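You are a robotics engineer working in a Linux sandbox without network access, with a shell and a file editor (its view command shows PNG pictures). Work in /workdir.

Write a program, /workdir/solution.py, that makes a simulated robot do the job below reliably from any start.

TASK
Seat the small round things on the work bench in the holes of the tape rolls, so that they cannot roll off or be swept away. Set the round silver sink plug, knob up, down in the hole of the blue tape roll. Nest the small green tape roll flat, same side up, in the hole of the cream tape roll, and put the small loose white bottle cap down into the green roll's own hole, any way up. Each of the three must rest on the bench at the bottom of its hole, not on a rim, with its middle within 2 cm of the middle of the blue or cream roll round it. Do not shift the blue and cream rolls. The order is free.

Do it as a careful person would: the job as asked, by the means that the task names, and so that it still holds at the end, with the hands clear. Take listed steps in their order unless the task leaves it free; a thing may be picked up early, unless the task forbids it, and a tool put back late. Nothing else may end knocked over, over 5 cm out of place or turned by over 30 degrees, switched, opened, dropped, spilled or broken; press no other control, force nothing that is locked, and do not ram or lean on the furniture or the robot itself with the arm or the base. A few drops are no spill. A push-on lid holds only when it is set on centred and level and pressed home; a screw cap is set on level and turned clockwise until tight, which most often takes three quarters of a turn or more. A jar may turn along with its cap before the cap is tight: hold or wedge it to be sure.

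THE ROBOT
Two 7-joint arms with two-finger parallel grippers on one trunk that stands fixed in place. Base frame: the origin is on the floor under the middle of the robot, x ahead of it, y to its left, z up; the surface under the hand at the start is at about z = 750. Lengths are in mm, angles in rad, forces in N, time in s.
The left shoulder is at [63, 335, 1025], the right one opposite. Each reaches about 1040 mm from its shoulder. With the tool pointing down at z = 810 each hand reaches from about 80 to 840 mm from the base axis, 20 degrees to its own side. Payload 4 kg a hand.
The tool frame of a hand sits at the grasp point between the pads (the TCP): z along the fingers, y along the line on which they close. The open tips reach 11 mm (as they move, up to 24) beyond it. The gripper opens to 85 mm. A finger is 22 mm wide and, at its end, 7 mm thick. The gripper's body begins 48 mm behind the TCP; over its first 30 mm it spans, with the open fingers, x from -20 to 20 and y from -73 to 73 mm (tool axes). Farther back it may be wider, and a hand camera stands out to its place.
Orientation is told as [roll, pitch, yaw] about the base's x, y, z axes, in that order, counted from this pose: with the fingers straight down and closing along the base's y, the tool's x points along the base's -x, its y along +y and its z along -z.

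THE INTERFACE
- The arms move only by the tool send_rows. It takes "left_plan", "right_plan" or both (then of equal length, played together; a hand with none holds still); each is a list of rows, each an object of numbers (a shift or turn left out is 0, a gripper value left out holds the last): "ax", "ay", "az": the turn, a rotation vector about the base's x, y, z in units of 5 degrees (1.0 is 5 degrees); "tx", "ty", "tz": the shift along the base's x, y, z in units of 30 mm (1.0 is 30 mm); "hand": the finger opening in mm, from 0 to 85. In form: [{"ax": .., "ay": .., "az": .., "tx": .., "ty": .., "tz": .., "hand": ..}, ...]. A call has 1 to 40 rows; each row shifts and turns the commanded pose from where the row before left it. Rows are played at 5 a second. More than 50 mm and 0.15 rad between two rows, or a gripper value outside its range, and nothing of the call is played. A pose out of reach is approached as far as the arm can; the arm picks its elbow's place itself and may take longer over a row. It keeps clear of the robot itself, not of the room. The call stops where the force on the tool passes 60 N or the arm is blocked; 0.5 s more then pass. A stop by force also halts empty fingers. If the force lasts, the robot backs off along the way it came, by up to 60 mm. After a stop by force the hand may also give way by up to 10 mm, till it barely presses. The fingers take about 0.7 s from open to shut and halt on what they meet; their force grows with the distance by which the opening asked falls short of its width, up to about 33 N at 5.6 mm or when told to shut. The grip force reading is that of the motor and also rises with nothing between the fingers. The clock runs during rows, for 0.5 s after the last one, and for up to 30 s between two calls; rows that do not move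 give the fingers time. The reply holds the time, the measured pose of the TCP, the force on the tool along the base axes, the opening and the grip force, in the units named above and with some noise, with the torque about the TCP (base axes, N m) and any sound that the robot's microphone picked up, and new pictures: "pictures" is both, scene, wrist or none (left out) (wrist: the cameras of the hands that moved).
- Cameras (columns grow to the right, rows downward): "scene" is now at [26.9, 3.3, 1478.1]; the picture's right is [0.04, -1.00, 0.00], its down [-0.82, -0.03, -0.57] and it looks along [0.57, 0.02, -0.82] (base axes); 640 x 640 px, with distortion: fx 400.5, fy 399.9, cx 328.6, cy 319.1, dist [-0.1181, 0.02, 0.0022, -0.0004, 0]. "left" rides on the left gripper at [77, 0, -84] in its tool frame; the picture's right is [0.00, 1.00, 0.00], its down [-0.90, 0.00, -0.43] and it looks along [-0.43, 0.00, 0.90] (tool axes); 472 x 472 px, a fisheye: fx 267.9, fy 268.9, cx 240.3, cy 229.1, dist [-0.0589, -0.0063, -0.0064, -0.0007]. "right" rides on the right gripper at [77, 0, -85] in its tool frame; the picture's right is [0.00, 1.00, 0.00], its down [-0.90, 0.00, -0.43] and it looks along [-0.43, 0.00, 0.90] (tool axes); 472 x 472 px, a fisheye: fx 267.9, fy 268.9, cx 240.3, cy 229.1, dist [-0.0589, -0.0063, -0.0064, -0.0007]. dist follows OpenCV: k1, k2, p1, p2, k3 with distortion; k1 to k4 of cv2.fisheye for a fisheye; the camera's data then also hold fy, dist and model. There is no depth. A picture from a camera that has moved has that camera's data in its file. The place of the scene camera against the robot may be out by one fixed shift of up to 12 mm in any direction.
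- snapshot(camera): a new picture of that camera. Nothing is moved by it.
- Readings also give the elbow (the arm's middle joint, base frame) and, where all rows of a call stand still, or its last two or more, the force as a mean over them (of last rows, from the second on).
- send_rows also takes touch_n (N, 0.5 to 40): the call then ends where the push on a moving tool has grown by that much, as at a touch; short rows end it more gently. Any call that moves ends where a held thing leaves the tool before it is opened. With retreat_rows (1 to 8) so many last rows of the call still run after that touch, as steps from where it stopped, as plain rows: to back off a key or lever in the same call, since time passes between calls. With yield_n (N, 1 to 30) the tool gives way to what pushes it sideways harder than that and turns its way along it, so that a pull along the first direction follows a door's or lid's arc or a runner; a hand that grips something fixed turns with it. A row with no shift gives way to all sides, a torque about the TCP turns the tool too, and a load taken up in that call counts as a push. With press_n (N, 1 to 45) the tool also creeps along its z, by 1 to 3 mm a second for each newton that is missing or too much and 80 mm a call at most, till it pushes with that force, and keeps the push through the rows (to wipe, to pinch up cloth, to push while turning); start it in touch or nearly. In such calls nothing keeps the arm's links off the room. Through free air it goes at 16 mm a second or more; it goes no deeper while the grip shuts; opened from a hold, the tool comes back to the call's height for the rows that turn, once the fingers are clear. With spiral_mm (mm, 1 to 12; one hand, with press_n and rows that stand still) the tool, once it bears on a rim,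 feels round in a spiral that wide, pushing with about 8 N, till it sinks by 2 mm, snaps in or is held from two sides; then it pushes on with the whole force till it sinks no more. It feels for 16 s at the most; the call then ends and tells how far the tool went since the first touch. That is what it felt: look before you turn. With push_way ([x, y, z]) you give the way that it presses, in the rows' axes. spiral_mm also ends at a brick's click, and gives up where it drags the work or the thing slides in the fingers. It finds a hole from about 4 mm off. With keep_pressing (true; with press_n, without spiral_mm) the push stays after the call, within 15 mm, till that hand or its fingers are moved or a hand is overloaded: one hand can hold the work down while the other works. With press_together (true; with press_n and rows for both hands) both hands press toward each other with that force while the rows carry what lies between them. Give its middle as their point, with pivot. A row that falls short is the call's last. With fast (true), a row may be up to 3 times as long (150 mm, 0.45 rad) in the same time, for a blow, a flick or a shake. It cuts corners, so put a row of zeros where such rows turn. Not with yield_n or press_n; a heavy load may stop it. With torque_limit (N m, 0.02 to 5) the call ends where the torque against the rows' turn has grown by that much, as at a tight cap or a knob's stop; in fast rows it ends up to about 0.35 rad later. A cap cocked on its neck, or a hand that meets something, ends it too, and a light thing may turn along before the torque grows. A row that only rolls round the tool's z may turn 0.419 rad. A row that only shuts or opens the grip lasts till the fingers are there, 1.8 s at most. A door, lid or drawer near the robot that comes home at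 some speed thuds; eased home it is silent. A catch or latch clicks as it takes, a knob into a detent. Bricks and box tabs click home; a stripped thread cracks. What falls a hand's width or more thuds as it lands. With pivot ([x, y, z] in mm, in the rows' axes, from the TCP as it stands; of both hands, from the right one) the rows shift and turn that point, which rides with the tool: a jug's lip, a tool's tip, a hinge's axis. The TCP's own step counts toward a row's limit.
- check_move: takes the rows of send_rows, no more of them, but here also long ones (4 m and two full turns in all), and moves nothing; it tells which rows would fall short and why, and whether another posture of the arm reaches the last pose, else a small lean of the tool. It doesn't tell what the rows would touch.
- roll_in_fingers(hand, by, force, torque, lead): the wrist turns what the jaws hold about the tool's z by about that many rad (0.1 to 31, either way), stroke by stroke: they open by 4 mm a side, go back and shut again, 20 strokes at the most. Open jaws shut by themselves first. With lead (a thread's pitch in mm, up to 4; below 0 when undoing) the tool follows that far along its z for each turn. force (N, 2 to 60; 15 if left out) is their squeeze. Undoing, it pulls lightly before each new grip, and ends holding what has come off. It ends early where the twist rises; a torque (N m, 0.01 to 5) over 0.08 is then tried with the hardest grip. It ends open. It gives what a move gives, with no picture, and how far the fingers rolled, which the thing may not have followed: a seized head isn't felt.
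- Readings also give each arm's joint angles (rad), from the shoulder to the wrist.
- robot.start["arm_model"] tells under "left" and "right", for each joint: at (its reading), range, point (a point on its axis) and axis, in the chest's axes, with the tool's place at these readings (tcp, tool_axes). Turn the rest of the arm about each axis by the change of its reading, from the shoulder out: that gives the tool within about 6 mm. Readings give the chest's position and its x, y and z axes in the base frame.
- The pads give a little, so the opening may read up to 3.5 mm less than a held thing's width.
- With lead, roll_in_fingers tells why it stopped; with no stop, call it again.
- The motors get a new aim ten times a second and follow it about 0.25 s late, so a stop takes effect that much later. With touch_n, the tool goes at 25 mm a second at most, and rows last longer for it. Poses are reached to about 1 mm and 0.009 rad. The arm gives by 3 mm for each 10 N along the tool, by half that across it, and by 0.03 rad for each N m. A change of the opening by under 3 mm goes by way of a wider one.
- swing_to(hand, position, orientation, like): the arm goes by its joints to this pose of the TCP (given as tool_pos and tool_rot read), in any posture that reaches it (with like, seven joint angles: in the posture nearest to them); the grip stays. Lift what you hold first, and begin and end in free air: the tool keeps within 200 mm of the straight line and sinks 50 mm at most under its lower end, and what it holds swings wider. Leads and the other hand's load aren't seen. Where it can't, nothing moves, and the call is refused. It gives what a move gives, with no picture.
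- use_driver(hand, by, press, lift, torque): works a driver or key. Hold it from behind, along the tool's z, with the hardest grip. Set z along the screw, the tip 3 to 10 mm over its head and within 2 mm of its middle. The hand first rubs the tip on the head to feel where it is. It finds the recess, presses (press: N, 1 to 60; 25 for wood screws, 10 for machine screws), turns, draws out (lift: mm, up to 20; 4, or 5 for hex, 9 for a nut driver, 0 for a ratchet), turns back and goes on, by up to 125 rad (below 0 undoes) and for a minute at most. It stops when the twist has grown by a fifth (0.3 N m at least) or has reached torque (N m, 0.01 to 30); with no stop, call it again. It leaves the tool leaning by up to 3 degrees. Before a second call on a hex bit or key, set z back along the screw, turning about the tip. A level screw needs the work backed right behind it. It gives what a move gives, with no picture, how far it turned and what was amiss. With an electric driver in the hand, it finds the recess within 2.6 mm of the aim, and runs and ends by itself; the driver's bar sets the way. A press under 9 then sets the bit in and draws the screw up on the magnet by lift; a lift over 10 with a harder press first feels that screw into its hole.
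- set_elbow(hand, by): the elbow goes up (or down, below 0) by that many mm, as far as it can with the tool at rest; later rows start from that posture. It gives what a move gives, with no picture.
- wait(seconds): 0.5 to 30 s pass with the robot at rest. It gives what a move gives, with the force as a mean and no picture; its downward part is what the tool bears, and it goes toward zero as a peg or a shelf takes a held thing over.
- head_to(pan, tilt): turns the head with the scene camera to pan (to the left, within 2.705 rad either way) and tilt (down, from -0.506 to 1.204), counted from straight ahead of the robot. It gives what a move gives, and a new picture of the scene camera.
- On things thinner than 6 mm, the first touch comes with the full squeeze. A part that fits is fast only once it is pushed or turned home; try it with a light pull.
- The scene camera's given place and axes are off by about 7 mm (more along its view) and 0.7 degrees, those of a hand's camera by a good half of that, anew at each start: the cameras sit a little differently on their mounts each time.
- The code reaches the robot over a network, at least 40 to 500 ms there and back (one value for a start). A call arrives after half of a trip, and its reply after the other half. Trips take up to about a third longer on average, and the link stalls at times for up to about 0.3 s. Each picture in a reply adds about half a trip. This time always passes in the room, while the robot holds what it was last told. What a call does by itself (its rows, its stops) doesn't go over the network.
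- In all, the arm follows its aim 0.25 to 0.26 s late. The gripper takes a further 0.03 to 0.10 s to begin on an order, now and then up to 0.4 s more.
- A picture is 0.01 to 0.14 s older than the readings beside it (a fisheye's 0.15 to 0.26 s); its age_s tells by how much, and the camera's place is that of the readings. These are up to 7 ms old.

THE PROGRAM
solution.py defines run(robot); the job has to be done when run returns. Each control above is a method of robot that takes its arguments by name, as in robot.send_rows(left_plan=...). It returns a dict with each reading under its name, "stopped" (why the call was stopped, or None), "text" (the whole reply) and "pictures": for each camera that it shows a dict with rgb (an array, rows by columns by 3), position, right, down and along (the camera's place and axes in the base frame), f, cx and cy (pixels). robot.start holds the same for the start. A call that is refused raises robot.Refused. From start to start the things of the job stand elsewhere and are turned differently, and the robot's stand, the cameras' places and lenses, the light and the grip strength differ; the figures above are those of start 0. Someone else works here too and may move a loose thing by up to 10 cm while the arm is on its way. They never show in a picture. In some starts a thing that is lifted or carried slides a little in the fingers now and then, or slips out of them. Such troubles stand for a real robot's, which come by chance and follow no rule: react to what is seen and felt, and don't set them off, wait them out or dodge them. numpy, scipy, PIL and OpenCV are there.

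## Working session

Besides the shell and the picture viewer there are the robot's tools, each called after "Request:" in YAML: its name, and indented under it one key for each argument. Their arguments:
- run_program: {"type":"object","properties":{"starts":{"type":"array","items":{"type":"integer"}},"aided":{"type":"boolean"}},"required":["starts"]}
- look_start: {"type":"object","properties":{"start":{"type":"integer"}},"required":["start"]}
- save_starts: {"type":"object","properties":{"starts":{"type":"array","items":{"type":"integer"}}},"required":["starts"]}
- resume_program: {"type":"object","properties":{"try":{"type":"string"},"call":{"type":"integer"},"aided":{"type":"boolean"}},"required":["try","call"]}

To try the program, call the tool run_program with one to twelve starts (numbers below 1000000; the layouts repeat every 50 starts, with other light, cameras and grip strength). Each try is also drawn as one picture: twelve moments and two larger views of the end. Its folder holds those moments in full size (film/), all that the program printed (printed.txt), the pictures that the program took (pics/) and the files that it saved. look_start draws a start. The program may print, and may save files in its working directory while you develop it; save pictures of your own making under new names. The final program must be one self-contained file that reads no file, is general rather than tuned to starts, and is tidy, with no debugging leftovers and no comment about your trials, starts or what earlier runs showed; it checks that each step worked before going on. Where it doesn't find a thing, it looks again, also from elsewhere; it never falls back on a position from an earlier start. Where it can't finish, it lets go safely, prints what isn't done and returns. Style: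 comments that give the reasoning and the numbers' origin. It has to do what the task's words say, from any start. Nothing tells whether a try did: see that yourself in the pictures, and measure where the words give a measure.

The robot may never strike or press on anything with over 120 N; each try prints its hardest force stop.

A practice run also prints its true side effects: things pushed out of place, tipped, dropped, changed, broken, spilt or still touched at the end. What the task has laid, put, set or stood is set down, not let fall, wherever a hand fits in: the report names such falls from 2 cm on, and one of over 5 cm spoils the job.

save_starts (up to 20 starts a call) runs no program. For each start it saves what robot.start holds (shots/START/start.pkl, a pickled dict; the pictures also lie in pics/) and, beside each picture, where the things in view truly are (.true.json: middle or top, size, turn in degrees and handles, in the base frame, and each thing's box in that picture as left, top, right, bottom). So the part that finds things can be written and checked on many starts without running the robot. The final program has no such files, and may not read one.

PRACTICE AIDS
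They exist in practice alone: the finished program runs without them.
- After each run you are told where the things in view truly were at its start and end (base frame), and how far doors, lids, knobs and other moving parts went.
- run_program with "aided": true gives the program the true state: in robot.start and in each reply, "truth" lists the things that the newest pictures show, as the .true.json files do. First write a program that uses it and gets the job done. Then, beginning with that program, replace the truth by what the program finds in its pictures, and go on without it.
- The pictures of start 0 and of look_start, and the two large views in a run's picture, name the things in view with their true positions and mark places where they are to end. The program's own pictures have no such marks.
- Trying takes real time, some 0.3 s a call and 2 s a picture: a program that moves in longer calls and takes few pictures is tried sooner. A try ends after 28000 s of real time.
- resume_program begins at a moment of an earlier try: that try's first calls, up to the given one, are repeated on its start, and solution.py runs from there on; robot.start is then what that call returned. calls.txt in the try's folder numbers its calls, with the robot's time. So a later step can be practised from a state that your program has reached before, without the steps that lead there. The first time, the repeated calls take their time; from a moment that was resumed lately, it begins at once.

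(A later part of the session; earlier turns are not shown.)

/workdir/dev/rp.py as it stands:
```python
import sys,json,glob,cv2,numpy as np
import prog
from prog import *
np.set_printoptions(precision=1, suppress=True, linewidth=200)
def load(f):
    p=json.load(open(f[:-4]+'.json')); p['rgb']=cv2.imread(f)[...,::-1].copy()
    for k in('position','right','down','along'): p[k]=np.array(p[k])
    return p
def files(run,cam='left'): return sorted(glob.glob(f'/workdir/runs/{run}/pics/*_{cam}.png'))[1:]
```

View /workdir/dev/a.png

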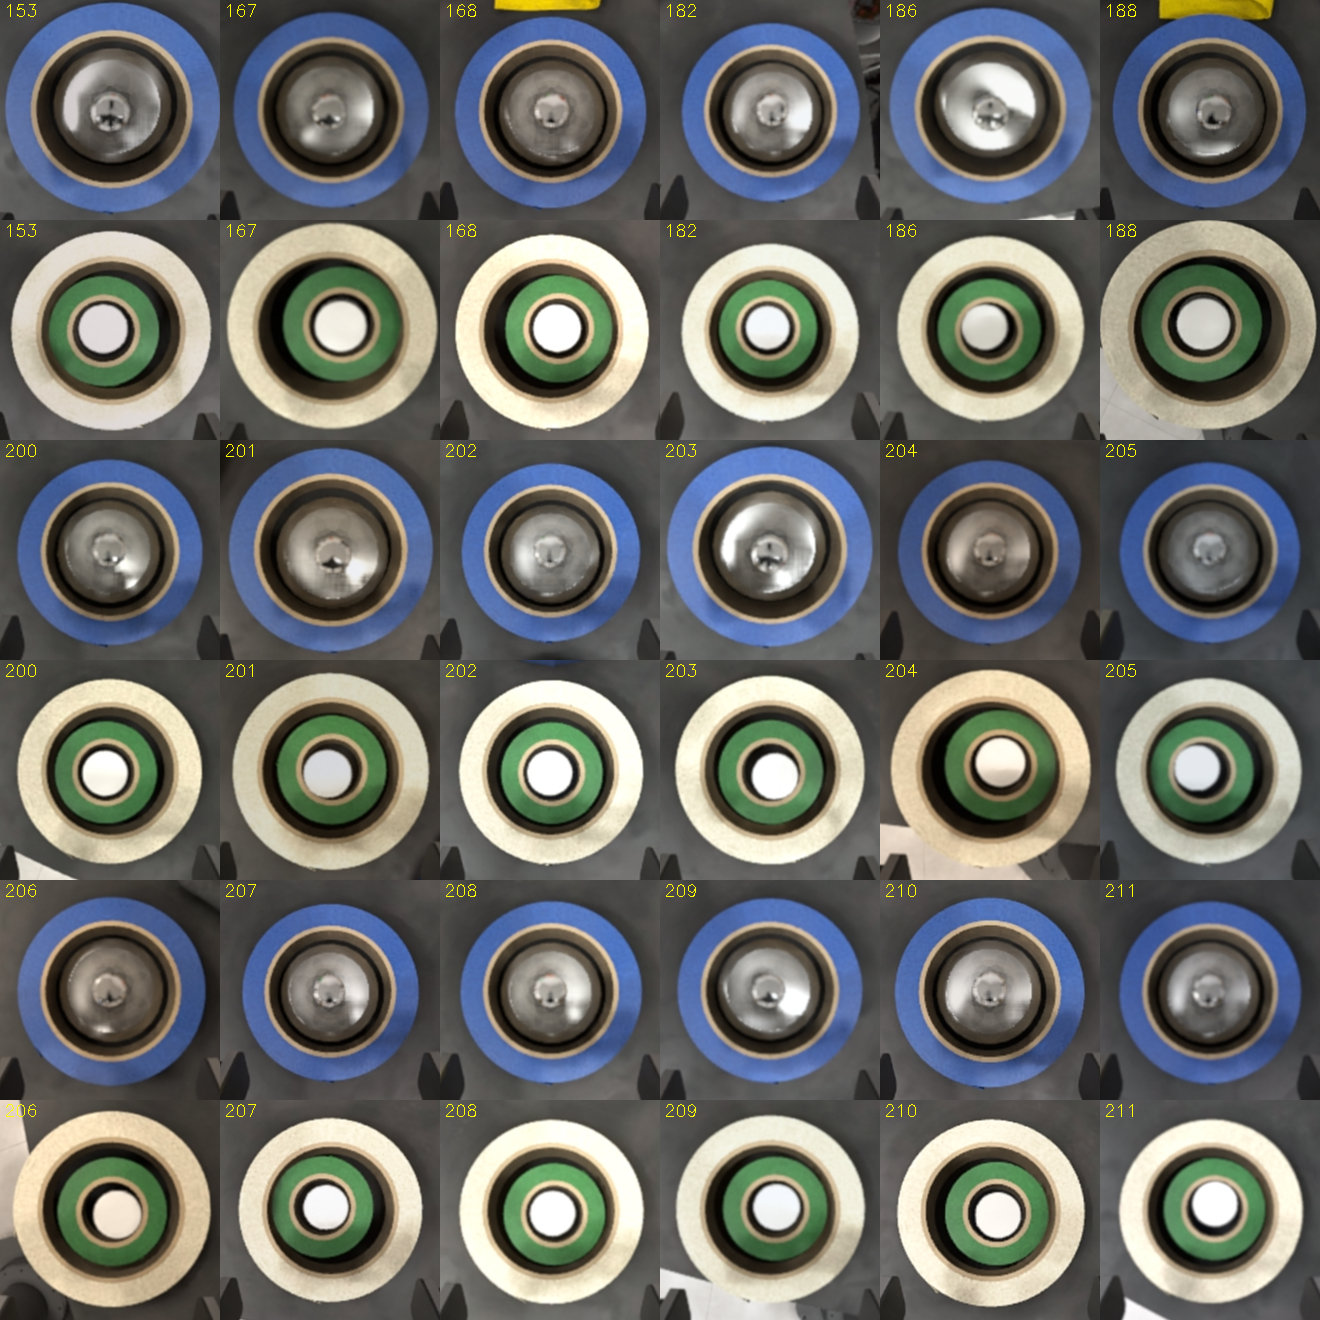

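View /workdir/runs/031_start206/film.png

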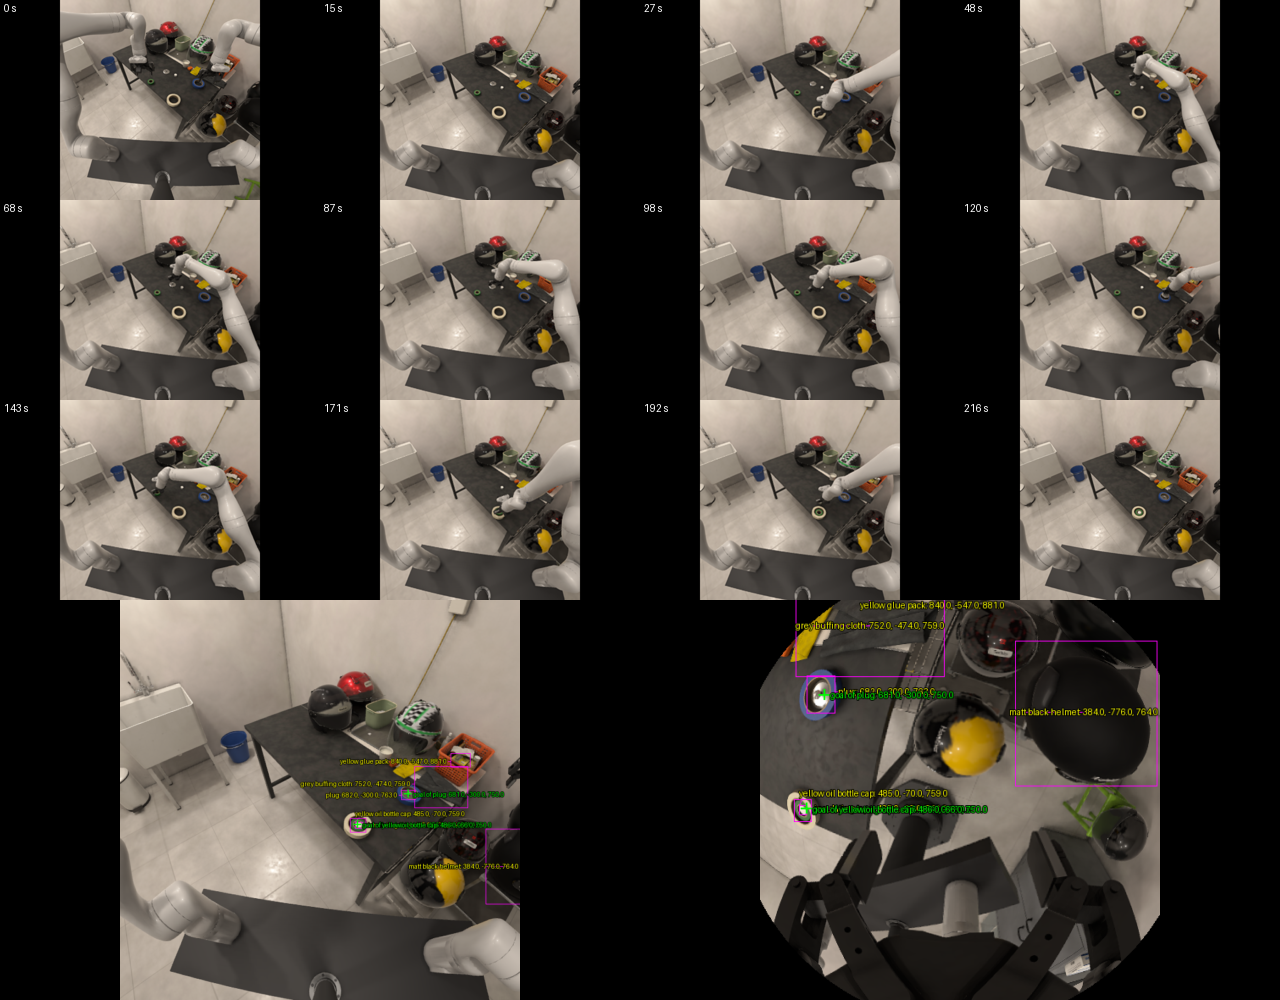

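Request:
run_program:
  starts: [212,213,214,215,216,219,7320,7321,7322,7323,7324,7325]
  aided: false

```text
start 212: the program ran to its end; ended at 211 s after 84 calls; force stops 0; side effects: none; picture: runs/032_start212/film.png
truly, at the start (base frame, mm): plug middle [964.0, 84.0, 763.0], turned -7.0 degrees; work bench top [1027.0, -3.0, 750.0], turned -135.0 degrees; insulating tape middle [743.0, 36.0, 759.0], turned 58.0 degrees; yellow oil bottle cap middle [750.0, -56.0, 759.0], turned -135.0 degrees; masking tape middle [479.0, -136.0, 762.0], turned -135.0 degrees; masking tape middle [612.0, -32.0, 762.0], turned -135.0 degrees; grey buffing cloth middle [717.0, -439.0, 759.0]; yellow glue pack middle [805.0, -511.0, 881.0], turned -133.0 degrees; yellow polishing cloth middle [836.0, -294.0, 754.0]
truly, at the end (base frame, mm): plug middle [479.0, -134.0, 763.0], turned -49.0 degrees; work bench top [1027.0, -3.0, 750.0], turned -135.0 degrees; insulating tape middle [608.0, -31.0, 759.0], turned 37.0 degrees; yellow oil bottle cap middle [607.0, -34.0, 759.0], turned -147.0 degrees; matt black helmet middle [349.0, -740.0, 764.0], turned -45.0 degrees; yellow glue pack middle [805.0, -511.0, 881.0], turned -133.0 degrees; white glaze bottle cap middle [816.0, -594.0, 883.0], turned -135.0 degrees; grey buffing cloth middle [717.0, -439.0, 759.0]; yellow oil bottle middle [789.0, -566.0, 821.0], turned -135.0 degrees; brown compound tub lid middle [839.0, -538.0, 860.0], turned -135.0 degrees
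truly, parts that move: black and yellow helmet visor turns from 0 (shut) to 75 (open) degrees: -0 at the start, -0 to -0 on the way, -0 at the end; grey helmet visor turns from 0 (shut) to 75 (open) degrees: -0 at the start, -0 to -0 on the way, -0 at the end; white helmet visor turns from 0 (shut) to 75 (open) degrees: -0 at the start, -0 to -0 on the way, -0 at the end
plug: it is no longer where it was seen; looking again
plug: stopped in row 7 (left hand): the held thing left the tool; the commanded pose is now the measured one; looking again
Done: the plug, the green roll and the cap are seen seated.

start 213: the program ran to its end; ended at 166 s after 61 calls; force stops 0; side effects: none; picture: runs/032_start213/film.png
truly, at the start (base frame, mm): plug middle [866.0, -39.0, 763.0], turned -93.0 degrees; work bench top [1063.0, -39.0, 750.0], turned -135.0 degrees; insulating tape middle [836.0, 206.0, 759.0], turned -66.0 degrees; yellow oil bottle cap middle [785.0, -92.0, 759.0], turned -135.0 degrees; masking tape middle [551.0, -117.0, 762.0], turned -135.0 degrees
truly, at the end (base frame, mm): plug middle [549.0, -117.0, 763.0], turned -89.0 degrees; work bench top [1063.0, -39.0, 750.0], turned -135.0 degrees; insulating tape middle [773.0, 67.0, 759.0], turned -49.0 degrees; yellow oil bottle cap middle [775.0, 64.0, 759.0], turned -122.0 degrees; matt black helmet middle [384.0, -776.0, 764.0], turned -45.0 degrees; yellow glue pack middle [840.0, -547.0, 881.0], turned -133.0 degrees; grey buffing cloth middle [752.0, -474.0, 759.0]
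truly, parts that move: white helmet visor turns from 0 (shut) to 75 (open) degrees: -0 at the start, -0 to -0 on the way, -0 at the end; grey helmet visor turns from 0 (shut) to 75 (open) degrees: -0 at the start, -0 to -0 on the way, -0 at the end
Done: the plug, the green roll and the cap are seen seated.

start 214: the program ran to its end; ended at 182 s after 81 calls; force stops 0; side effects: none; picture: runs/032_start214/film.png
truly, at the start (base frame, mm): plug middle [779.0, -40.0, 763.0], turned 108.0 degrees; work bench top [1027.0, -74.0, 750.0], turned -135.0 degrees; insulating tape middle [837.0, 205.0, 759.0], turned 12.0 degrees; yellow oil bottle cap middle [750.0, -127.0, 759.0], turned -135.0 degrees; masking tape middle [533.0, -155.0, 762.0], turned -135.0 degrees; masking tape middle [623.0, 14.0, 762.0], turned -135.0 degrees; orange applicator sponge middle [863.0, -286.0, 762.0]
truly, at the end (base frame, mm): plug middle [533.0, -156.0, 763.0], turned 97.0 degrees; work bench top [1027.0, -74.0, 750.0], turned -135.0 degrees; insulating tape middle [622.0, 12.0, 759.0], turned -12.0 degrees; yellow oil bottle cap middle [624.0, 10.0, 759.0], turned -130.0 degrees; yellow glue pack middle [805.0, -582.0, 881.0], turned -133.0 degrees; grey buffing cloth middle [717.0, -510.0, 759.0]; matt black helmet middle [349.0, -811.0, 764.0], turned -45.0 degrees; white glaze bottle cap middle [816.0, -664.0, 883.0], turned -135.0 degrees; yellow oil bottle middle [789.0, -637.0, 821.0], turned -135.0 degrees
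truly, parts that move: white helmet visor turns from 0 (shut) to 75 (open) degrees: -0 at the start, -0 to -0 on the way, -0 at the end; grey helmet visor turns from 0 (shut) to 75 (open) degrees: -0 at the start, -0 to -0 on the way, -0 at the end
plug: it has slid in the fingers; looking again
plug: stopped in row 13 (left hand): the held thing left the tool; the commanded pose is now the measured one; looking again
Done: the plug, the green roll and the cap are seen seated.

start 215: the program ran to its end; ended at 134 s after 55 calls; force stops 0; side effects: none; picture: runs/032_start215/film.png
truly, at the start (base frame, mm): plug middle [900.0, 111.0, 763.0], turned 151.0 degrees; work bench top [1027.0, -3.0, 750.0], turned -135.0 degrees; insulating tape middle [751.0, 64.0, 759.0], turned -21.0 degrees; yellow oil bottle cap middle [750.0, -56.0, 759.0], turned -135.0 degrees; masking tape middle [650.0, -261.0, 762.0], turned -135.0 degrees; masking tape middle [462.0, -60.0, 762.0], turned -135.0 degrees; grey buffing cloth middle [717.0, -439.0, 759.0]; yellow glue pack middle [805.0, -511.0, 881.0], turned -133.0 degrees; yellow polishing cloth middle [836.0, -294.0, 754.0]; orange applicator sponge middle [863.0, -215.0, 762.0]
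truly, at the end (base frame, mm): plug middle [650.0, -261.0, 763.0], turned 124.0 degrees; work bench top [1027.0, -3.0, 750.0], turned -135.0 degrees; insulating tape middle [458.0, -58.0, 759.0], turned -44.0 degrees; yellow oil bottle cap middle [459.0, -61.0, 759.0], turned -150.0 degrees; matt black helmet middle [349.0, -740.0, 764.0], turned -45.0 degrees; yellow glue pack middle [805.0, -511.0, 881.0], turned -133.0 degrees; white glaze bottle cap middle [816.0, -594.0, 883.0], turned -135.0 degrees; grey buffing cloth middle [717.0, -439.0, 759.0]; yellow oil bottle middle [789.0, -566.0, 821.0], turned -135.0 degrees; brown compound tub lid middle [839.0, -538.0, 860.0], turned -135.0 degrees
truly, parts that move: white helmet visor turns from 0 (shut) to 75 (open) degrees: -0 at the start, -0 to -0 on the way, -0 at the end; grey helmet visor turns from 0 (shut) to 75 (open) degrees: -0 at the start, -0 to -0 on the way, -0 at the end
Done: the plug, the green roll and the cap are seen seated.

start 216: the program ran to its end; ended at 141 s after 59 calls; force stops 0; side effects: none; picture: runs/032_start216/film.png
truly, at the start (base frame, mm): plug middle [915.0, 37.0, 763.0], turned -80.0 degrees; work bench top [992.0, 32.0, 750.0], turned -135.0 degrees; insulating tape middle [886.0, 183.0, 759.0], turned 131.0 degrees; yellow oil bottle cap middle [714.0, -21.0, 759.0], turned -135.0 degrees; masking tape middle [567.0, -219.0, 762.0], turned -135.0 degrees; grey buffing cloth middle [681.0, -404.0, 759.0]; masking tape middle [473.0, 67.0, 762.0], turned -135.0 degrees; yellow glue pack middle [770.0, -476.0, 881.0], turned -133.0 degrees; yellow polishing cloth middle [801.0, -259.0, 754.0]; brown compound tub lid middle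 [803.0, -502.0, 860.0], turned -135.0 degrees; yellow oil bottle middle [754.0, -531.0, 821.0], turned -135.0 degrees; white glaze bottle cap middle [780.0, -558.0, 883.0], turned -135.0 degrees; orange applicator sponge middle [827.0, -180.0, 762.0]; cork sanding block middle [819.0, -437.0, 772.0], turned -132.0 degrees; brown compound tub middle [804.0, -502.0, 808.0], turned -135.0 degrees; paper towel middle [843.0, -514.0, 865.0]
truly, at the end (base frame, mm): plug middle [568.0, -217.0, 763.0], turned -109.0 degrees; work bench top [992.0, 32.0, 750.0], turned -135.0 degrees; insulating tape middle [470.0, 68.0, 759.0], turned 105.0 degrees; yellow oil bottle cap middle [467.0, 67.0, 759.0], turned -130.0 degrees; matt black helmet middle [313.0, -705.0, 764.0], turned -45.0 degrees; yellow glue pack middle [770.0, -476.0, 881.0], turned -133.0 degrees; white glaze bottle cap middle [780.0, -558.0, 883.0], turned -135.0 degrees; yellow oil bottle middle [754.0, -531.0, 821.0], turned -135.0 degrees; grey buffing cloth middle [681.0, -404.0, 759.0]; brown compound tub lid middle [803.0, -502.0, 860.0], turned -135.0 degrees; white glaze bottle middle [781.0, -557.0, 821.0], turned -135.0 degrees; paper towel middle [843.0, -514.0, 865.0]
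truly, parts that move: grey helmet visor turns from 0 (shut) to 75 (open) degrees: -0 at the start, -0 to -0 on the way, -0 at the end; white helmet visor turns from 0 (shut) to 75 (open) degrees: -0 at the start, -0 to -0 on the way, -0 at the end
Done: the plug, the green roll and the cap are seen seated.

start 219: the program ran to its end; ended at 172 s after 71 calls; force stops 0; side effects: none; picture: runs/032_start219/film.png
truly, at the start (base frame, mm): plug middle [843.0, -72.0, 763.0], turned 165.0 degrees; work bench top [1027.0, -3.0, 750.0], turned -135.0 degrees; insulating tape middle [938.0, 251.0, 759.0], turned 12.0 degrees; yellow oil bottle cap middle [750.0, -56.0, 759.0], turned -135.0 degrees; masking tape middle [613.0, -252.0, 762.0], turned -135.0 degrees; masking tape middle [634.0, 72.0, 762.0], turned -135.0 degrees; grey buffing cloth middle [717.0, -439.0, 759.0]; yellow polishing cloth middle [836.0, -294.0, 754.0]; orange applicator sponge middle [863.0, -215.0, 762.0]
truly, at the end (base frame, mm): plug middle [613.0, -252.0, 763.0], turned 154.0 degrees; work bench top [1027.0, -3.0, 750.0], turned -135.0 degrees; insulating tape middle [636.0, 78.0, 759.0], turned -14.0 degrees; yellow oil bottle cap middle [636.0, 79.0, 759.0], turned -127.0 degrees; matt black helmet middle [349.0, -740.0, 764.0], turned -45.0 degrees; yellow glue pack middle [805.0, -511.0, 881.0], turned -133.0 degrees; white glaze bottle cap middle [816.0, -594.0, 883.0], turned -135.0 degrees; grey buffing cloth middle [717.0, -439.0, 759.0]; yellow oil bottle middle [789.0, -566.0, 821.0], turned -135.0 degrees; brown compound tub lid middle [839.0, -538.0, 860.0], turned -135.0 degrees; masking tape middle [613.0, -252.0, 762.0], turned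 -135.0 degrees
truly, parts that move: white helmet visor turns from 0 (shut) to 75 (open) degrees: -0 at the start, -0 to -0 on the way, -0 at the end; black and yellow helmet visor turns from 0 (shut) to 75 (open) degrees: -0 at the start, -0 to -0 on the way, -0 at the end; grey helmet visor turns from 0 (shut) to 75 (open) degrees: -0 at the start, -0 to -0 on the way, -0 at the end
Done: the plug, the green roll and the cap are seen seated.

start 7320: the program ran to its end; ended at 285 s after 115 calls; force stops 0; side effects: none; picture: runs/032_start7320/film.png
truly, at the start (base frame, mm): plug middle [711.0, 82.0, 763.0], turned 125.0 degrees; work bench top [1098.0, -3.0, 750.0], turned -135.0 degrees; insulating tape middle [966.0, 256.0, 759.0], turned -95.0 degrees; yellow oil bottle cap middle [820.0, -56.0, 759.0], turned -135.0 degrees; masking tape middle [511.0, -110.0, 762.0], turned -135.0 degrees; masking tape middle [635.0, -1.0, 762.0], turned -135.0 degrees; grey buffing cloth middle [788.0, -439.0, 759.0]
truly, at the end (base frame, mm): plug middle [635.0, 0.0, 763.0], turned 117.0 degrees; work bench top [1098.0, -3.0, 750.0], turned -135.0 degrees; insulating tape middle [511.0, -115.0, 759.0], turned -121.0 degrees; yellow oil bottle cap middle [513.0, -114.0, 759.0], turned -124.0 degrees; matt black helmet middle [419.0, -740.0, 764.0], turned -45.0 degrees
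truly, parts that move: grey helmet visor turns from 0 (shut) to 75 (open) degrees: -0 at the start, -0 to -0 on the way, -0 at the end; white helmet visor turns from 0 (shut) to 75 (open) degrees: -0 at the start, -0 to -0 on the way, -0 at the end; black and yellow helmet visor turns from 0 (shut) to 75 (open) degrees: -0 at the start, -0 to -0 on the way, -0 at the end
green roll: stopped in row 9 (left hand): the held thing left the tool; the commanded pose is now the measured one; looking again
green roll: stopped in row 9 (left hand): the held thing left the tool; the commanded pose is now the measured one; looking again
green roll: stopped in row 17 (left hand): the held thing left the tool; the commanded pose is now the measured one; looking again
cap: stopped in row 8 (left hand): the held thing left the tool; the commanded pose is now the measured one; looking again
Done: the plug, the green roll and the cap are seen seated.

start 7321: the program ran to its end; ended at 228 s after 93 calls; force stops 0; side effects: none; picture: runs/032_start7321/film.png
truly, at the start (base frame, mm): plug middle [875.0, 299.0, 763.0], turned 90.0 degrees; work bench top [992.0, 32.0, 750.0], turned -135.0 degrees; insulating tape middle [810.0, -5.0, 759.0], turned 116.0 degrees; yellow oil bottle cap middle [714.0, -21.0, 759.0], turned -135.0 degrees; masking tape middle [593.0, -238.0, 762.0], turned -135.0 degrees; masking tape middle [470.0, -67.0, 762.0], turned -135.0 degrees; grey buffing cloth middle [682.0, -404.0, 759.0]; yellow glue pack middle [770.0, -476.0, 881.0], turned -133.0 degrees; yellow polishing cloth middle [801.0, -259.0, 754.0]; orange applicator sponge middle [827.0, -179.0, 762.0]; brown compound tub lid middle [803.0, -502.0, 860.0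], turned -135.0 degrees; yellow oil bottle middle [754.0, -531.0, 821.0], turned -135.0 degrees; white glaze bottle cap middle [780.0, -558.0, 883.0], turned -135.0 degrees; cork sanding block middle [819.0, -437.0, 772.0], turned -132.0 degrees
truly, at the end (base frame, mm): plug middle [592.0, -238.0, 763.0], turned 43.0 degrees; work bench top [992.0, 32.0, 750.0], turned -135.0 degrees; insulating tape middle [471.0, -68.0, 759.0], turned 85.0 degrees; yellow oil bottle cap middle [470.0, -68.0, 759.0], turned -150.0 degrees; matt black helmet middle [313.0, -705.0, 764.0], turned -45.0 degrees; yellow glue pack middle [770.0, -476.0, 881.0], turned -133.0 degrees; white glaze bottle cap middle [780.0, -558.0, 883.0], turned -135.0 degrees; yellow oil bottle middle [754.0, -531.0, 821.0], turned -135.0 degrees; grey buffing cloth middle [682.0, -404.0, 759.0]; brown compound tub lid middle [803.0, -502.0, 860.0], turned -135.0 degrees; white glaze bottle middle [781.0, -557.0, 821.0], turned -135.0 degrees; masking tape middle [593.0, -238.0, 762.0], turned -135.0 degrees; paper towel middle [843.0, -513.0, 865.0]
truly, parts that move: grey helmet visor turns from 0 (shut) to 75 (open) degrees: -0 at the start, -0 to -0 on the way, -0 at the end; white helmet visor turns from 0 (shut) to 75 (open) degrees: -0 at the start, -0 to -0 on the way, -0 at the end
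plug: stopped in row 13 (left hand): the held thing left the tool; the commanded pose is now the measured one; looking again
green roll: stopped in row 9 (left hand): the held thing left the tool; the commanded pose is now the measured one; looking again
green roll: it has slid in the fingers; looking again
Done: the plug, the green roll and the cap are seen seated.

start 7322: the program ran to its end; ended at 187 s after 79 calls; force stops 0; side effects: none; picture: runs/032_start7322/film.png
truly, at the start (base frame, mm): plug middle [788.0, 267.0, 763.0], turned -4.0 degrees; work bench top [957.0, -4.0, 750.0], turned -135.0 degrees; insulating tape middle [571.0, 146.0, 759.0], turned -75.0 degrees; yellow oil bottle cap middle [679.0, -57.0, 759.0], turned -135.0 degrees; masking tape middle [368.0, -124.0, 762.0], turned -135.0 degrees; masking tape middle [544.0, -133.0, 762.0], turned -135.0 degrees
truly, at the end (base frame, mm): plug middle [544.0, -133.0, 763.0], turned -44.0 degrees; work bench top [957.0, -4.0, 750.0], turned -135.0 degrees; insulating tape middle [375.0, -126.0, 759.0], turned -105.0 degrees; yellow oil bottle cap middle [373.0, -128.0, 759.0], turned 174.0 degrees; yellow glue pack middle [734.0, -511.0, 881.0], turned -133.0 degrees; white glaze bottle cap middle [745.0, -594.0, 883.0], turned -135.0 degrees; yellow oil bottle middle [718.0, -567.0, 821.0], turned -135.0 degrees; grey buffing cloth middle [646.0, -439.0, 759.0]; brown compound tub lid middle [768.0, -538.0, 860.0], turned -135.0 degrees; matt black helmet middle [278.0, -740.0, 764.0], turned -45.0 degrees; white glaze bottle middle [746.0, -593.0, 821.0], turned -135.0 degrees; paper towel middle [807.0, -549.0, 865.0]; brown compound tub middle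 [769.0, -537.0, 808.0], turned -135.0 degrees; yellow wax tub lid middle [823.0, -593.0, 844.0], turned -135.0 degrees
truly, parts that move: grey helmet visor turns from 0 (shut) to 75 (open) degrees: -0 at the start, -0 to -0 on the way, -0 at the end; black and yellow helmet visor turns from 0 (shut) to 75 (open) degrees: -0 at the start, -0 to -0 on the way, -0 at the end; white helmet visor turns from 0 (shut) to 75 (open) degrees: -0 at the start, -0 to -0 on the way, -0 at the end
green roll: it is no longer where it was seen; looking again
green roll: stopped in row 10 (left hand): the held thing left the tool; the commanded pose is now the measured one; looking again
cap: stopped in row 11 (left hand): the held thing left the tool; the commanded pose is now the measured one; looking again
Done: the plug, the green roll and the cap are seen seated.

start 7323: the program ran to its end; ended at 152 s after 59 calls; force stops 0; side effects: none; picture: runs/032_start7323/film.png
truly, at the start (base frame, mm): plug middle [958.0, 131.0, 763.0], turned -32.0 degrees; work bench top [1027.0, -3.0, 750.0], turned -135.0 degrees; insulating tape middle [629.0, 115.0, 759.0], turned 42.0 degrees; yellow oil bottle cap middle [750.0, -56.0, 759.0], turned -135.0 degrees; masking tape middle [691.0, -201.0, 762.0], turned -135.0 degrees; grey buffing cloth middle [717.0, -439.0, 759.0]; yellow glue pack middle [805.0, -511.0, 881.0], turned -133.0 degrees; masking tape middle [487.0, 6.0, 762.0], turned -135.0 degrees; yellow polishing cloth middle [836.0, -294.0, 754.0]; orange applicator sponge middle [863.0, -215.0, 762.0]; brown compound tub lid middle [839.0, -538.0, 860.0], turned -135.0 degrees; yellow oil bottle middle [789.0, -566.0, 821.0],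 turned -135.0 degrees; cork sanding block middle [855.0, -472.0, 772.0], turned -132.0 degrees; white glaze bottle cap middle [816.0, -594.0, 883.0], turned -135.0 degrees; brown compound tub middle [839.0, -537.0, 808.0], turned -135.0 degrees; paper towel middle [878.0, -549.0, 865.0]
truly, at the end (base frame, mm): plug middle [692.0, -203.0, 763.0], turned -57.0 degrees; work bench top [1027.0, -3.0, 750.0], turned -135.0 degrees; insulating tape middle [487.0, 7.0, 759.0], turned 25.0 degrees; yellow oil bottle cap middle [483.0, 7.0, 759.0], turned -142.0 degrees; matt black helmet middle [349.0, -740.0, 764.0], turned -45.0 degrees; yellow glue pack middle [805.0, -511.0, 881.0], turned -133.0 degrees; white glaze bottle cap middle [816.0, -594.0, 883.0], turned -135.0 degrees; grey buffing cloth middle [717.0, -439.0, 759.0]; yellow oil bottle middle [789.0, -566.0, 821.0], turned -135.0 degrees; brown compound tub lid middle [839.0, -538.0, 860.0], turned -135.0 degrees
truly, parts that move: white helmet visor turns from 0 (shut) to 75 (open) degrees: -0 at the start, -0 to -0 on the way, -0 at the end; grey helmet visor turns from 0 (shut) to 75 (open) degrees: -0 at the start, -0 to -0 on the way, -0 at the end
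Done: the plug, the green roll and the cap are seen seated.

start 7324: the program ran to its end; ended at 198 s after 80 calls; force stops 0; side effects: none; picture: runs/032_start7324/film.png
truly, at the start (base frame, mm): plug middle [989.0, -25.0, 763.0], turned 39.0 degrees; work bench top [1063.0, -39.0, 750.0], turned -135.0 degrees; insulating tape middle [974.0, 145.0, 759.0], turned 89.0 degrees; yellow oil bottle cap middle [785.0, -92.0, 759.0], turned -135.0 degrees; masking tape middle [496.0, -119.0, 762.0], turned -135.0 degrees; masking tape middle [675.0, -165.0, 762.0], turned -135.0 degrees; grey buffing cloth middle [752.0, -474.0, 759.0]; yellow glue pack middle [840.0, -547.0, 881.0], turned -133.0 degrees; yellow polishing cloth middle [871.0, -329.0, 754.0]; yellow oil bottle middle [824.0, -602.0, 821.0], turned -135.0 degrees; brown compound tub lid middle [874.0, -573.0, 860.0], turned -135.0 degrees; orange applicator sponge middle [898.0, -250.0, 762.0]
truly, at the end (base frame, mm): plug middle [674.0, -165.0, 763.0], turned 36.0 degrees; work bench top [1063.0, -39.0, 750.0], turned -135.0 degrees; insulating tape middle [496.0, -118.0, 759.0], turned 51.0 degrees; yellow oil bottle cap middle [495.0, -120.0, 759.0], turned -151.0 degrees; matt black helmet middle [384.0, -776.0, 764.0], turned -45.0 degrees; yellow glue pack middle [840.0, -547.0, 881.0], turned -133.0 degrees; grey buffing cloth middle [752.0, -474.0, 759.0]
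truly, parts that move: black and yellow helmet visor turns from 0 (shut) to 75 (open) degrees: -0 at the start, -0 to -0 on the way, -0 at the end; white helmet visor turns from 0 (shut) to 75 (open) degrees: -0 at the start, -0 to -0 on the way, -0 at the end; grey helmet visor turns from 0 (shut) to 75 (open) degrees: -0 at the start, -0 to -0 on the way, -0 at the end
Done: the plug, the green roll and the cap are seen seated.

start 7325: the program ran to its end; ended at 158 s after 60 calls; force stops 0; side effects: none; picture: runs/032_start7325/film.png
truly, at the start (base frame, mm): plug middle [912.0, 258.0, 763.0], turned -140.0 degrees; work bench top [1027.0, 67.0, 750.0], turned -135.0 degrees; insulating tape middle [776.0, 129.0, 759.0], turned -17.0 degrees; yellow oil bottle cap middle [750.0, 14.0, 759.0], turned -135.0 degrees; masking tape middle [601.0, -171.0, 762.0], turned -135.0 degrees; masking tape middle [482.0, -45.0, 762.0], turned -135.0 degrees; grey buffing cloth middle [717.0, -368.0, 759.0]; yellow polishing cloth middle [836.0, -223.0, 754.0]; orange applicator sponge middle [863.0, -144.0, 762.0]; yellow glue pack middle [805.0, -441.0, 881.0], turned -133.0 degrees; paper cup middle [910.0, -100.0, 778.0], turned -135.0 degrees
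truly, at the end (base frame, mm): plug middle [602.0, -171.0, 763.0], turned -179.0 degrees; work bench top [1027.0, 67.0, 750.0], turned -135.0 degrees; insulating tape middle [482.0, -45.0, 759.0], turned -44.0 degrees; yellow oil bottle cap middle [482.0, -44.0, 759.0], turned -152.0 degrees; matt black helmet middle [349.0, -670.0, 764.0], turned -45.0 degrees; white glaze bottle cap middle [816.0, -523.0, 883.0], turned -135.0 degrees; yellow glue pack middle [805.0, -441.0, 881.0], turned -133.0 degrees; yellow oil bottle middle [789.0, -496.0, 821.0], turned -135.0 degrees; grey buffing cloth middle [717.0, -368.0, 759.0]; matt black helmet visor middle [278.0, -740.0, 734.0], turned to -0.0 degrees (shut 0.0, open 75.0); brown compound tub lid middle [839.0, -467.0, 860.0], turned -135.0 degrees
truly, parts that move: matt black helmet visor turns from 0 (shut) to 75 (open) degrees: -0 at the start, -0 to -0 on the way, -0 at the end; grey helmet visor turns from 0 (shut) to 75 (open) degrees: -0 at the start, -0 to -0 on the way, -0 at the end; white helmet visor turns from 0 (shut) to 75 (open) degrees: -0 at the start, -0 to -0 on the way, -0 at the end; black and yellow helmet visor turns from 0 (shut) to 75 (open) degrees: -0 at the start, -0 to -0 on the way, -0 at the end
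Done: the plug, the green roll and the cap are seen seated.
```

```bash
cd /workdir/dev; python3 chk.py '032_*'; cd /workdir; echo; for d in runs/030_* runs/031_* runs/032_*; do n=$(grep -c -E 'left the tool|slipped out' $d/printed.txt); s=$(grep -c 'has slid' $d/printed.txt); o=$(grep -v -E 'left the tool|slipped out|has slid|^Done' $d/printed.txt | tr '\n' '|'); echo "$d out=$n slid=$s $o"; done; echo total out: $(cat runs/030_*/printed.txt runs/031_*/printed.txt runs/032_*/printed.txt | grep -c -E 'left the tool|slipped out'); echo tries: $(grep -l -E 'left the tool|slipped out' runs/030_*/printed.txt runs/031_*/printed.txt runs/032_*/printed.txt | wc -l); cmp solution.py dev/prog.py && echo same; grep -n -E 'open\(|truth|pickle|imwrite|imread|\.save|start [0-9]' solution.py
```

```text
032_start212 blue [ 479.6 -135.4] shift 0.3 (105_left) plug 1.5 | cream [611.9 -31.7] shift 0.1 (107_left) green 4.0 cap 5.1
032_start213 blue [ 551.6 -117.3] shift 0.3 (078_left) plug 1.6 | cream [772.1  69.7] shift 0.1 (081_left) green 3.7 cap 6.8
032_start214 blue [ 533.3 -155.6] shift 0.1 (101_left) plug 0.2 | cream [622.9  13.2] shift 0.2 (104_left) green 2.2 cap 3.8
032_start215 blue [ 649.7 -261.1] shift 0.4 (070_left) plug 0.6 | cream [461.9 -60.4] shift 0.2 (073_left) green 4.6 cap 2.3
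032_start216 blue [ 567.3 -219. ] shift 0.2 (075_left) plug 2.1 | cream [473.2  67.5] shift 0.2 (078_left) green 2.8 cap 5.7
032_start219 blue [ 613.4 -252.3] shift 0.5 (090_left) plug 0.3 | cream [634.3  71.4] shift 0.3 (093_left) green 6.9 cap 7.3
032_start7320 blue [635.7  -0.7] shift 0.6 (142_right) plug 0.9 | cream [ 511.7 -108.9] shift 0.3 (145_right) green 5.0 cap 4.9
032_start7321 blue [ 593.8 -238.1] shift 0.2 (116_left) plug 1.9 | cream [470.5 -67. ] shift 0.1 (118_left) green 1.4 cap 0.7
032_start7322 blue [ 544.5 -133.4] shift 0.1 (099_left) plug 0.9 | cream [ 368.5 -124. ] shift 0.2 (101_left) green 6.8 cap 6.5
032_start7323 blue [ 691.  -200.9] shift 0.1 (076_left) plug 1.6 | cream [487.3   7.1] shift 0.3 (079_left) green 0.9 cap 3.5
032_start7324 blue [ 674.2 -165.6] shift 0.7 (101_left) plug 1.2 | cream [ 495.3 -119.5] shift 0.8 (104_left) green 1.1 cap 1.1
032_start7325 blue [ 601.1 -170.7] shift 0.3 (077_left) plug 0.9 | cream [482.3 -45. ] shift 0.2 (079_left) green 0.7 cap 1.6

runs/030_start153 out=2 slid=0 
runs/030_start167 out=1 slid=0 
runs/030_start168 out=0 slid=0 
runs/030_start182 out=0 slid=0 
runs/030_start186 out=1 slid=0 
runs/030_start188 out=0 slid=0 
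runs/031_start200 out=1 slid=0 
runs/031_start201 out=0 slid=0 
runs/031_start202 out=2 slid=0 
runs/031_start203 out=1 slid=0 
runs/031_start204 out=0 slid=0 
runs/031_start205 out=0 slid=0 
runs/031_start206 out=4 slid=0 
runs/031_start207 out=0 slid=0 
runs/031_start208 out=0 slid=0 
runs/031_start209 out=2 slid=0 
runs/031_start210 out=1 slid=0 
runs/031_start211 out=2 slid=0 plug: it is no longer where it was seen; looking again|
runs/032_start212 out=1 slid=0 plug: it is no longer where it was seen; looking again|
runs/032_start213 out=0 slid=0 
runs/032_start214 out=1 slid=1 
runs/032_start215 out=0 slid=0 
runs/032_start216 out=0 slid=0 
runs/032_start219 out=0 slid=0 
runs/032_start7320 out=4 slid=0 
runs/032_start7321 out=2 slid=1 
runs/032_start7322 out=2 slid=0 green roll: it is no longer where it was seen; looking again|
runs/032_start7323 out=0 slid=0 
runs/032_start7324 out=0 slid=0 
runs/032_start7325 out=0 slid=0 
total out: 27
tries: 15
same
```

View /workdir/dev/a.png

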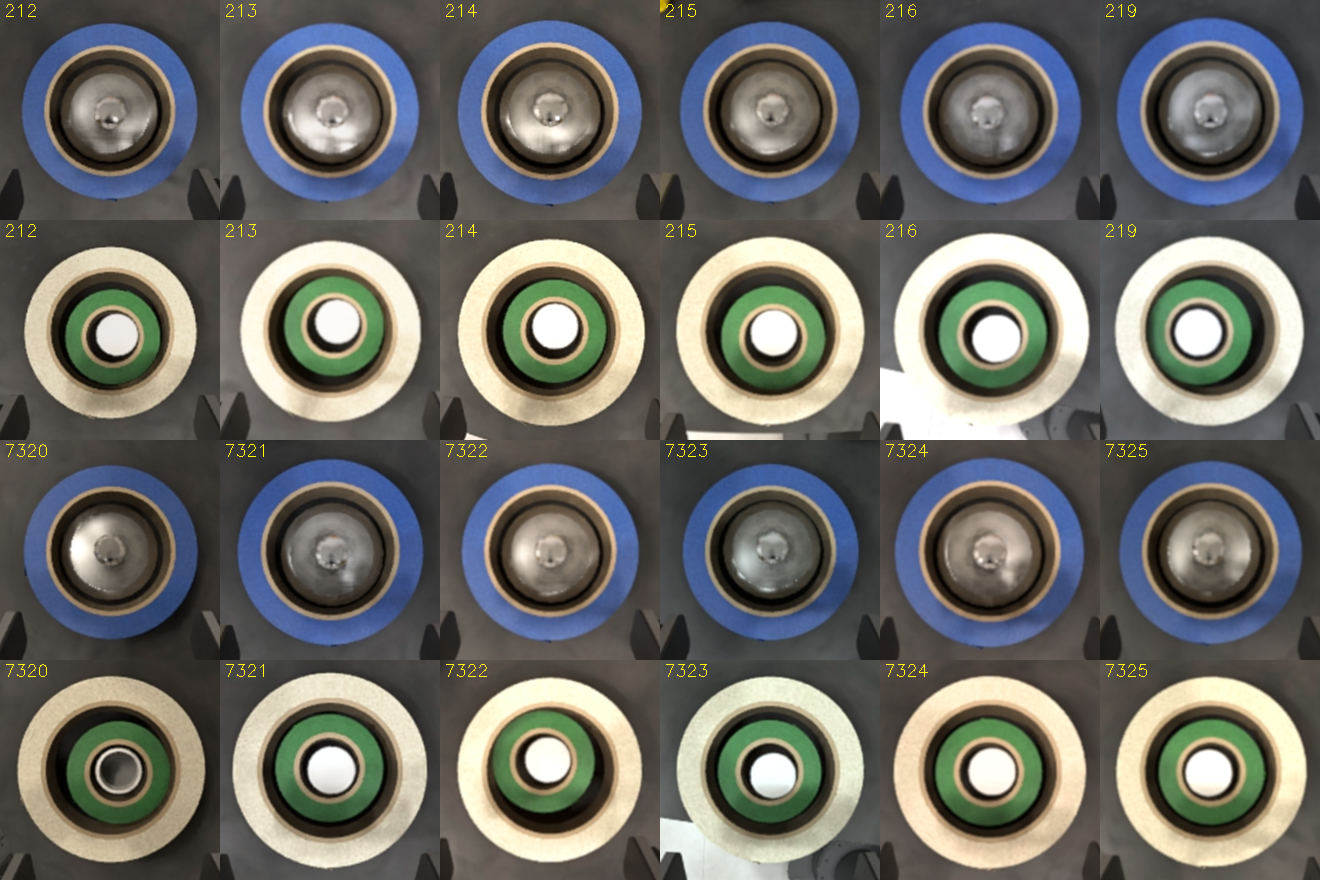

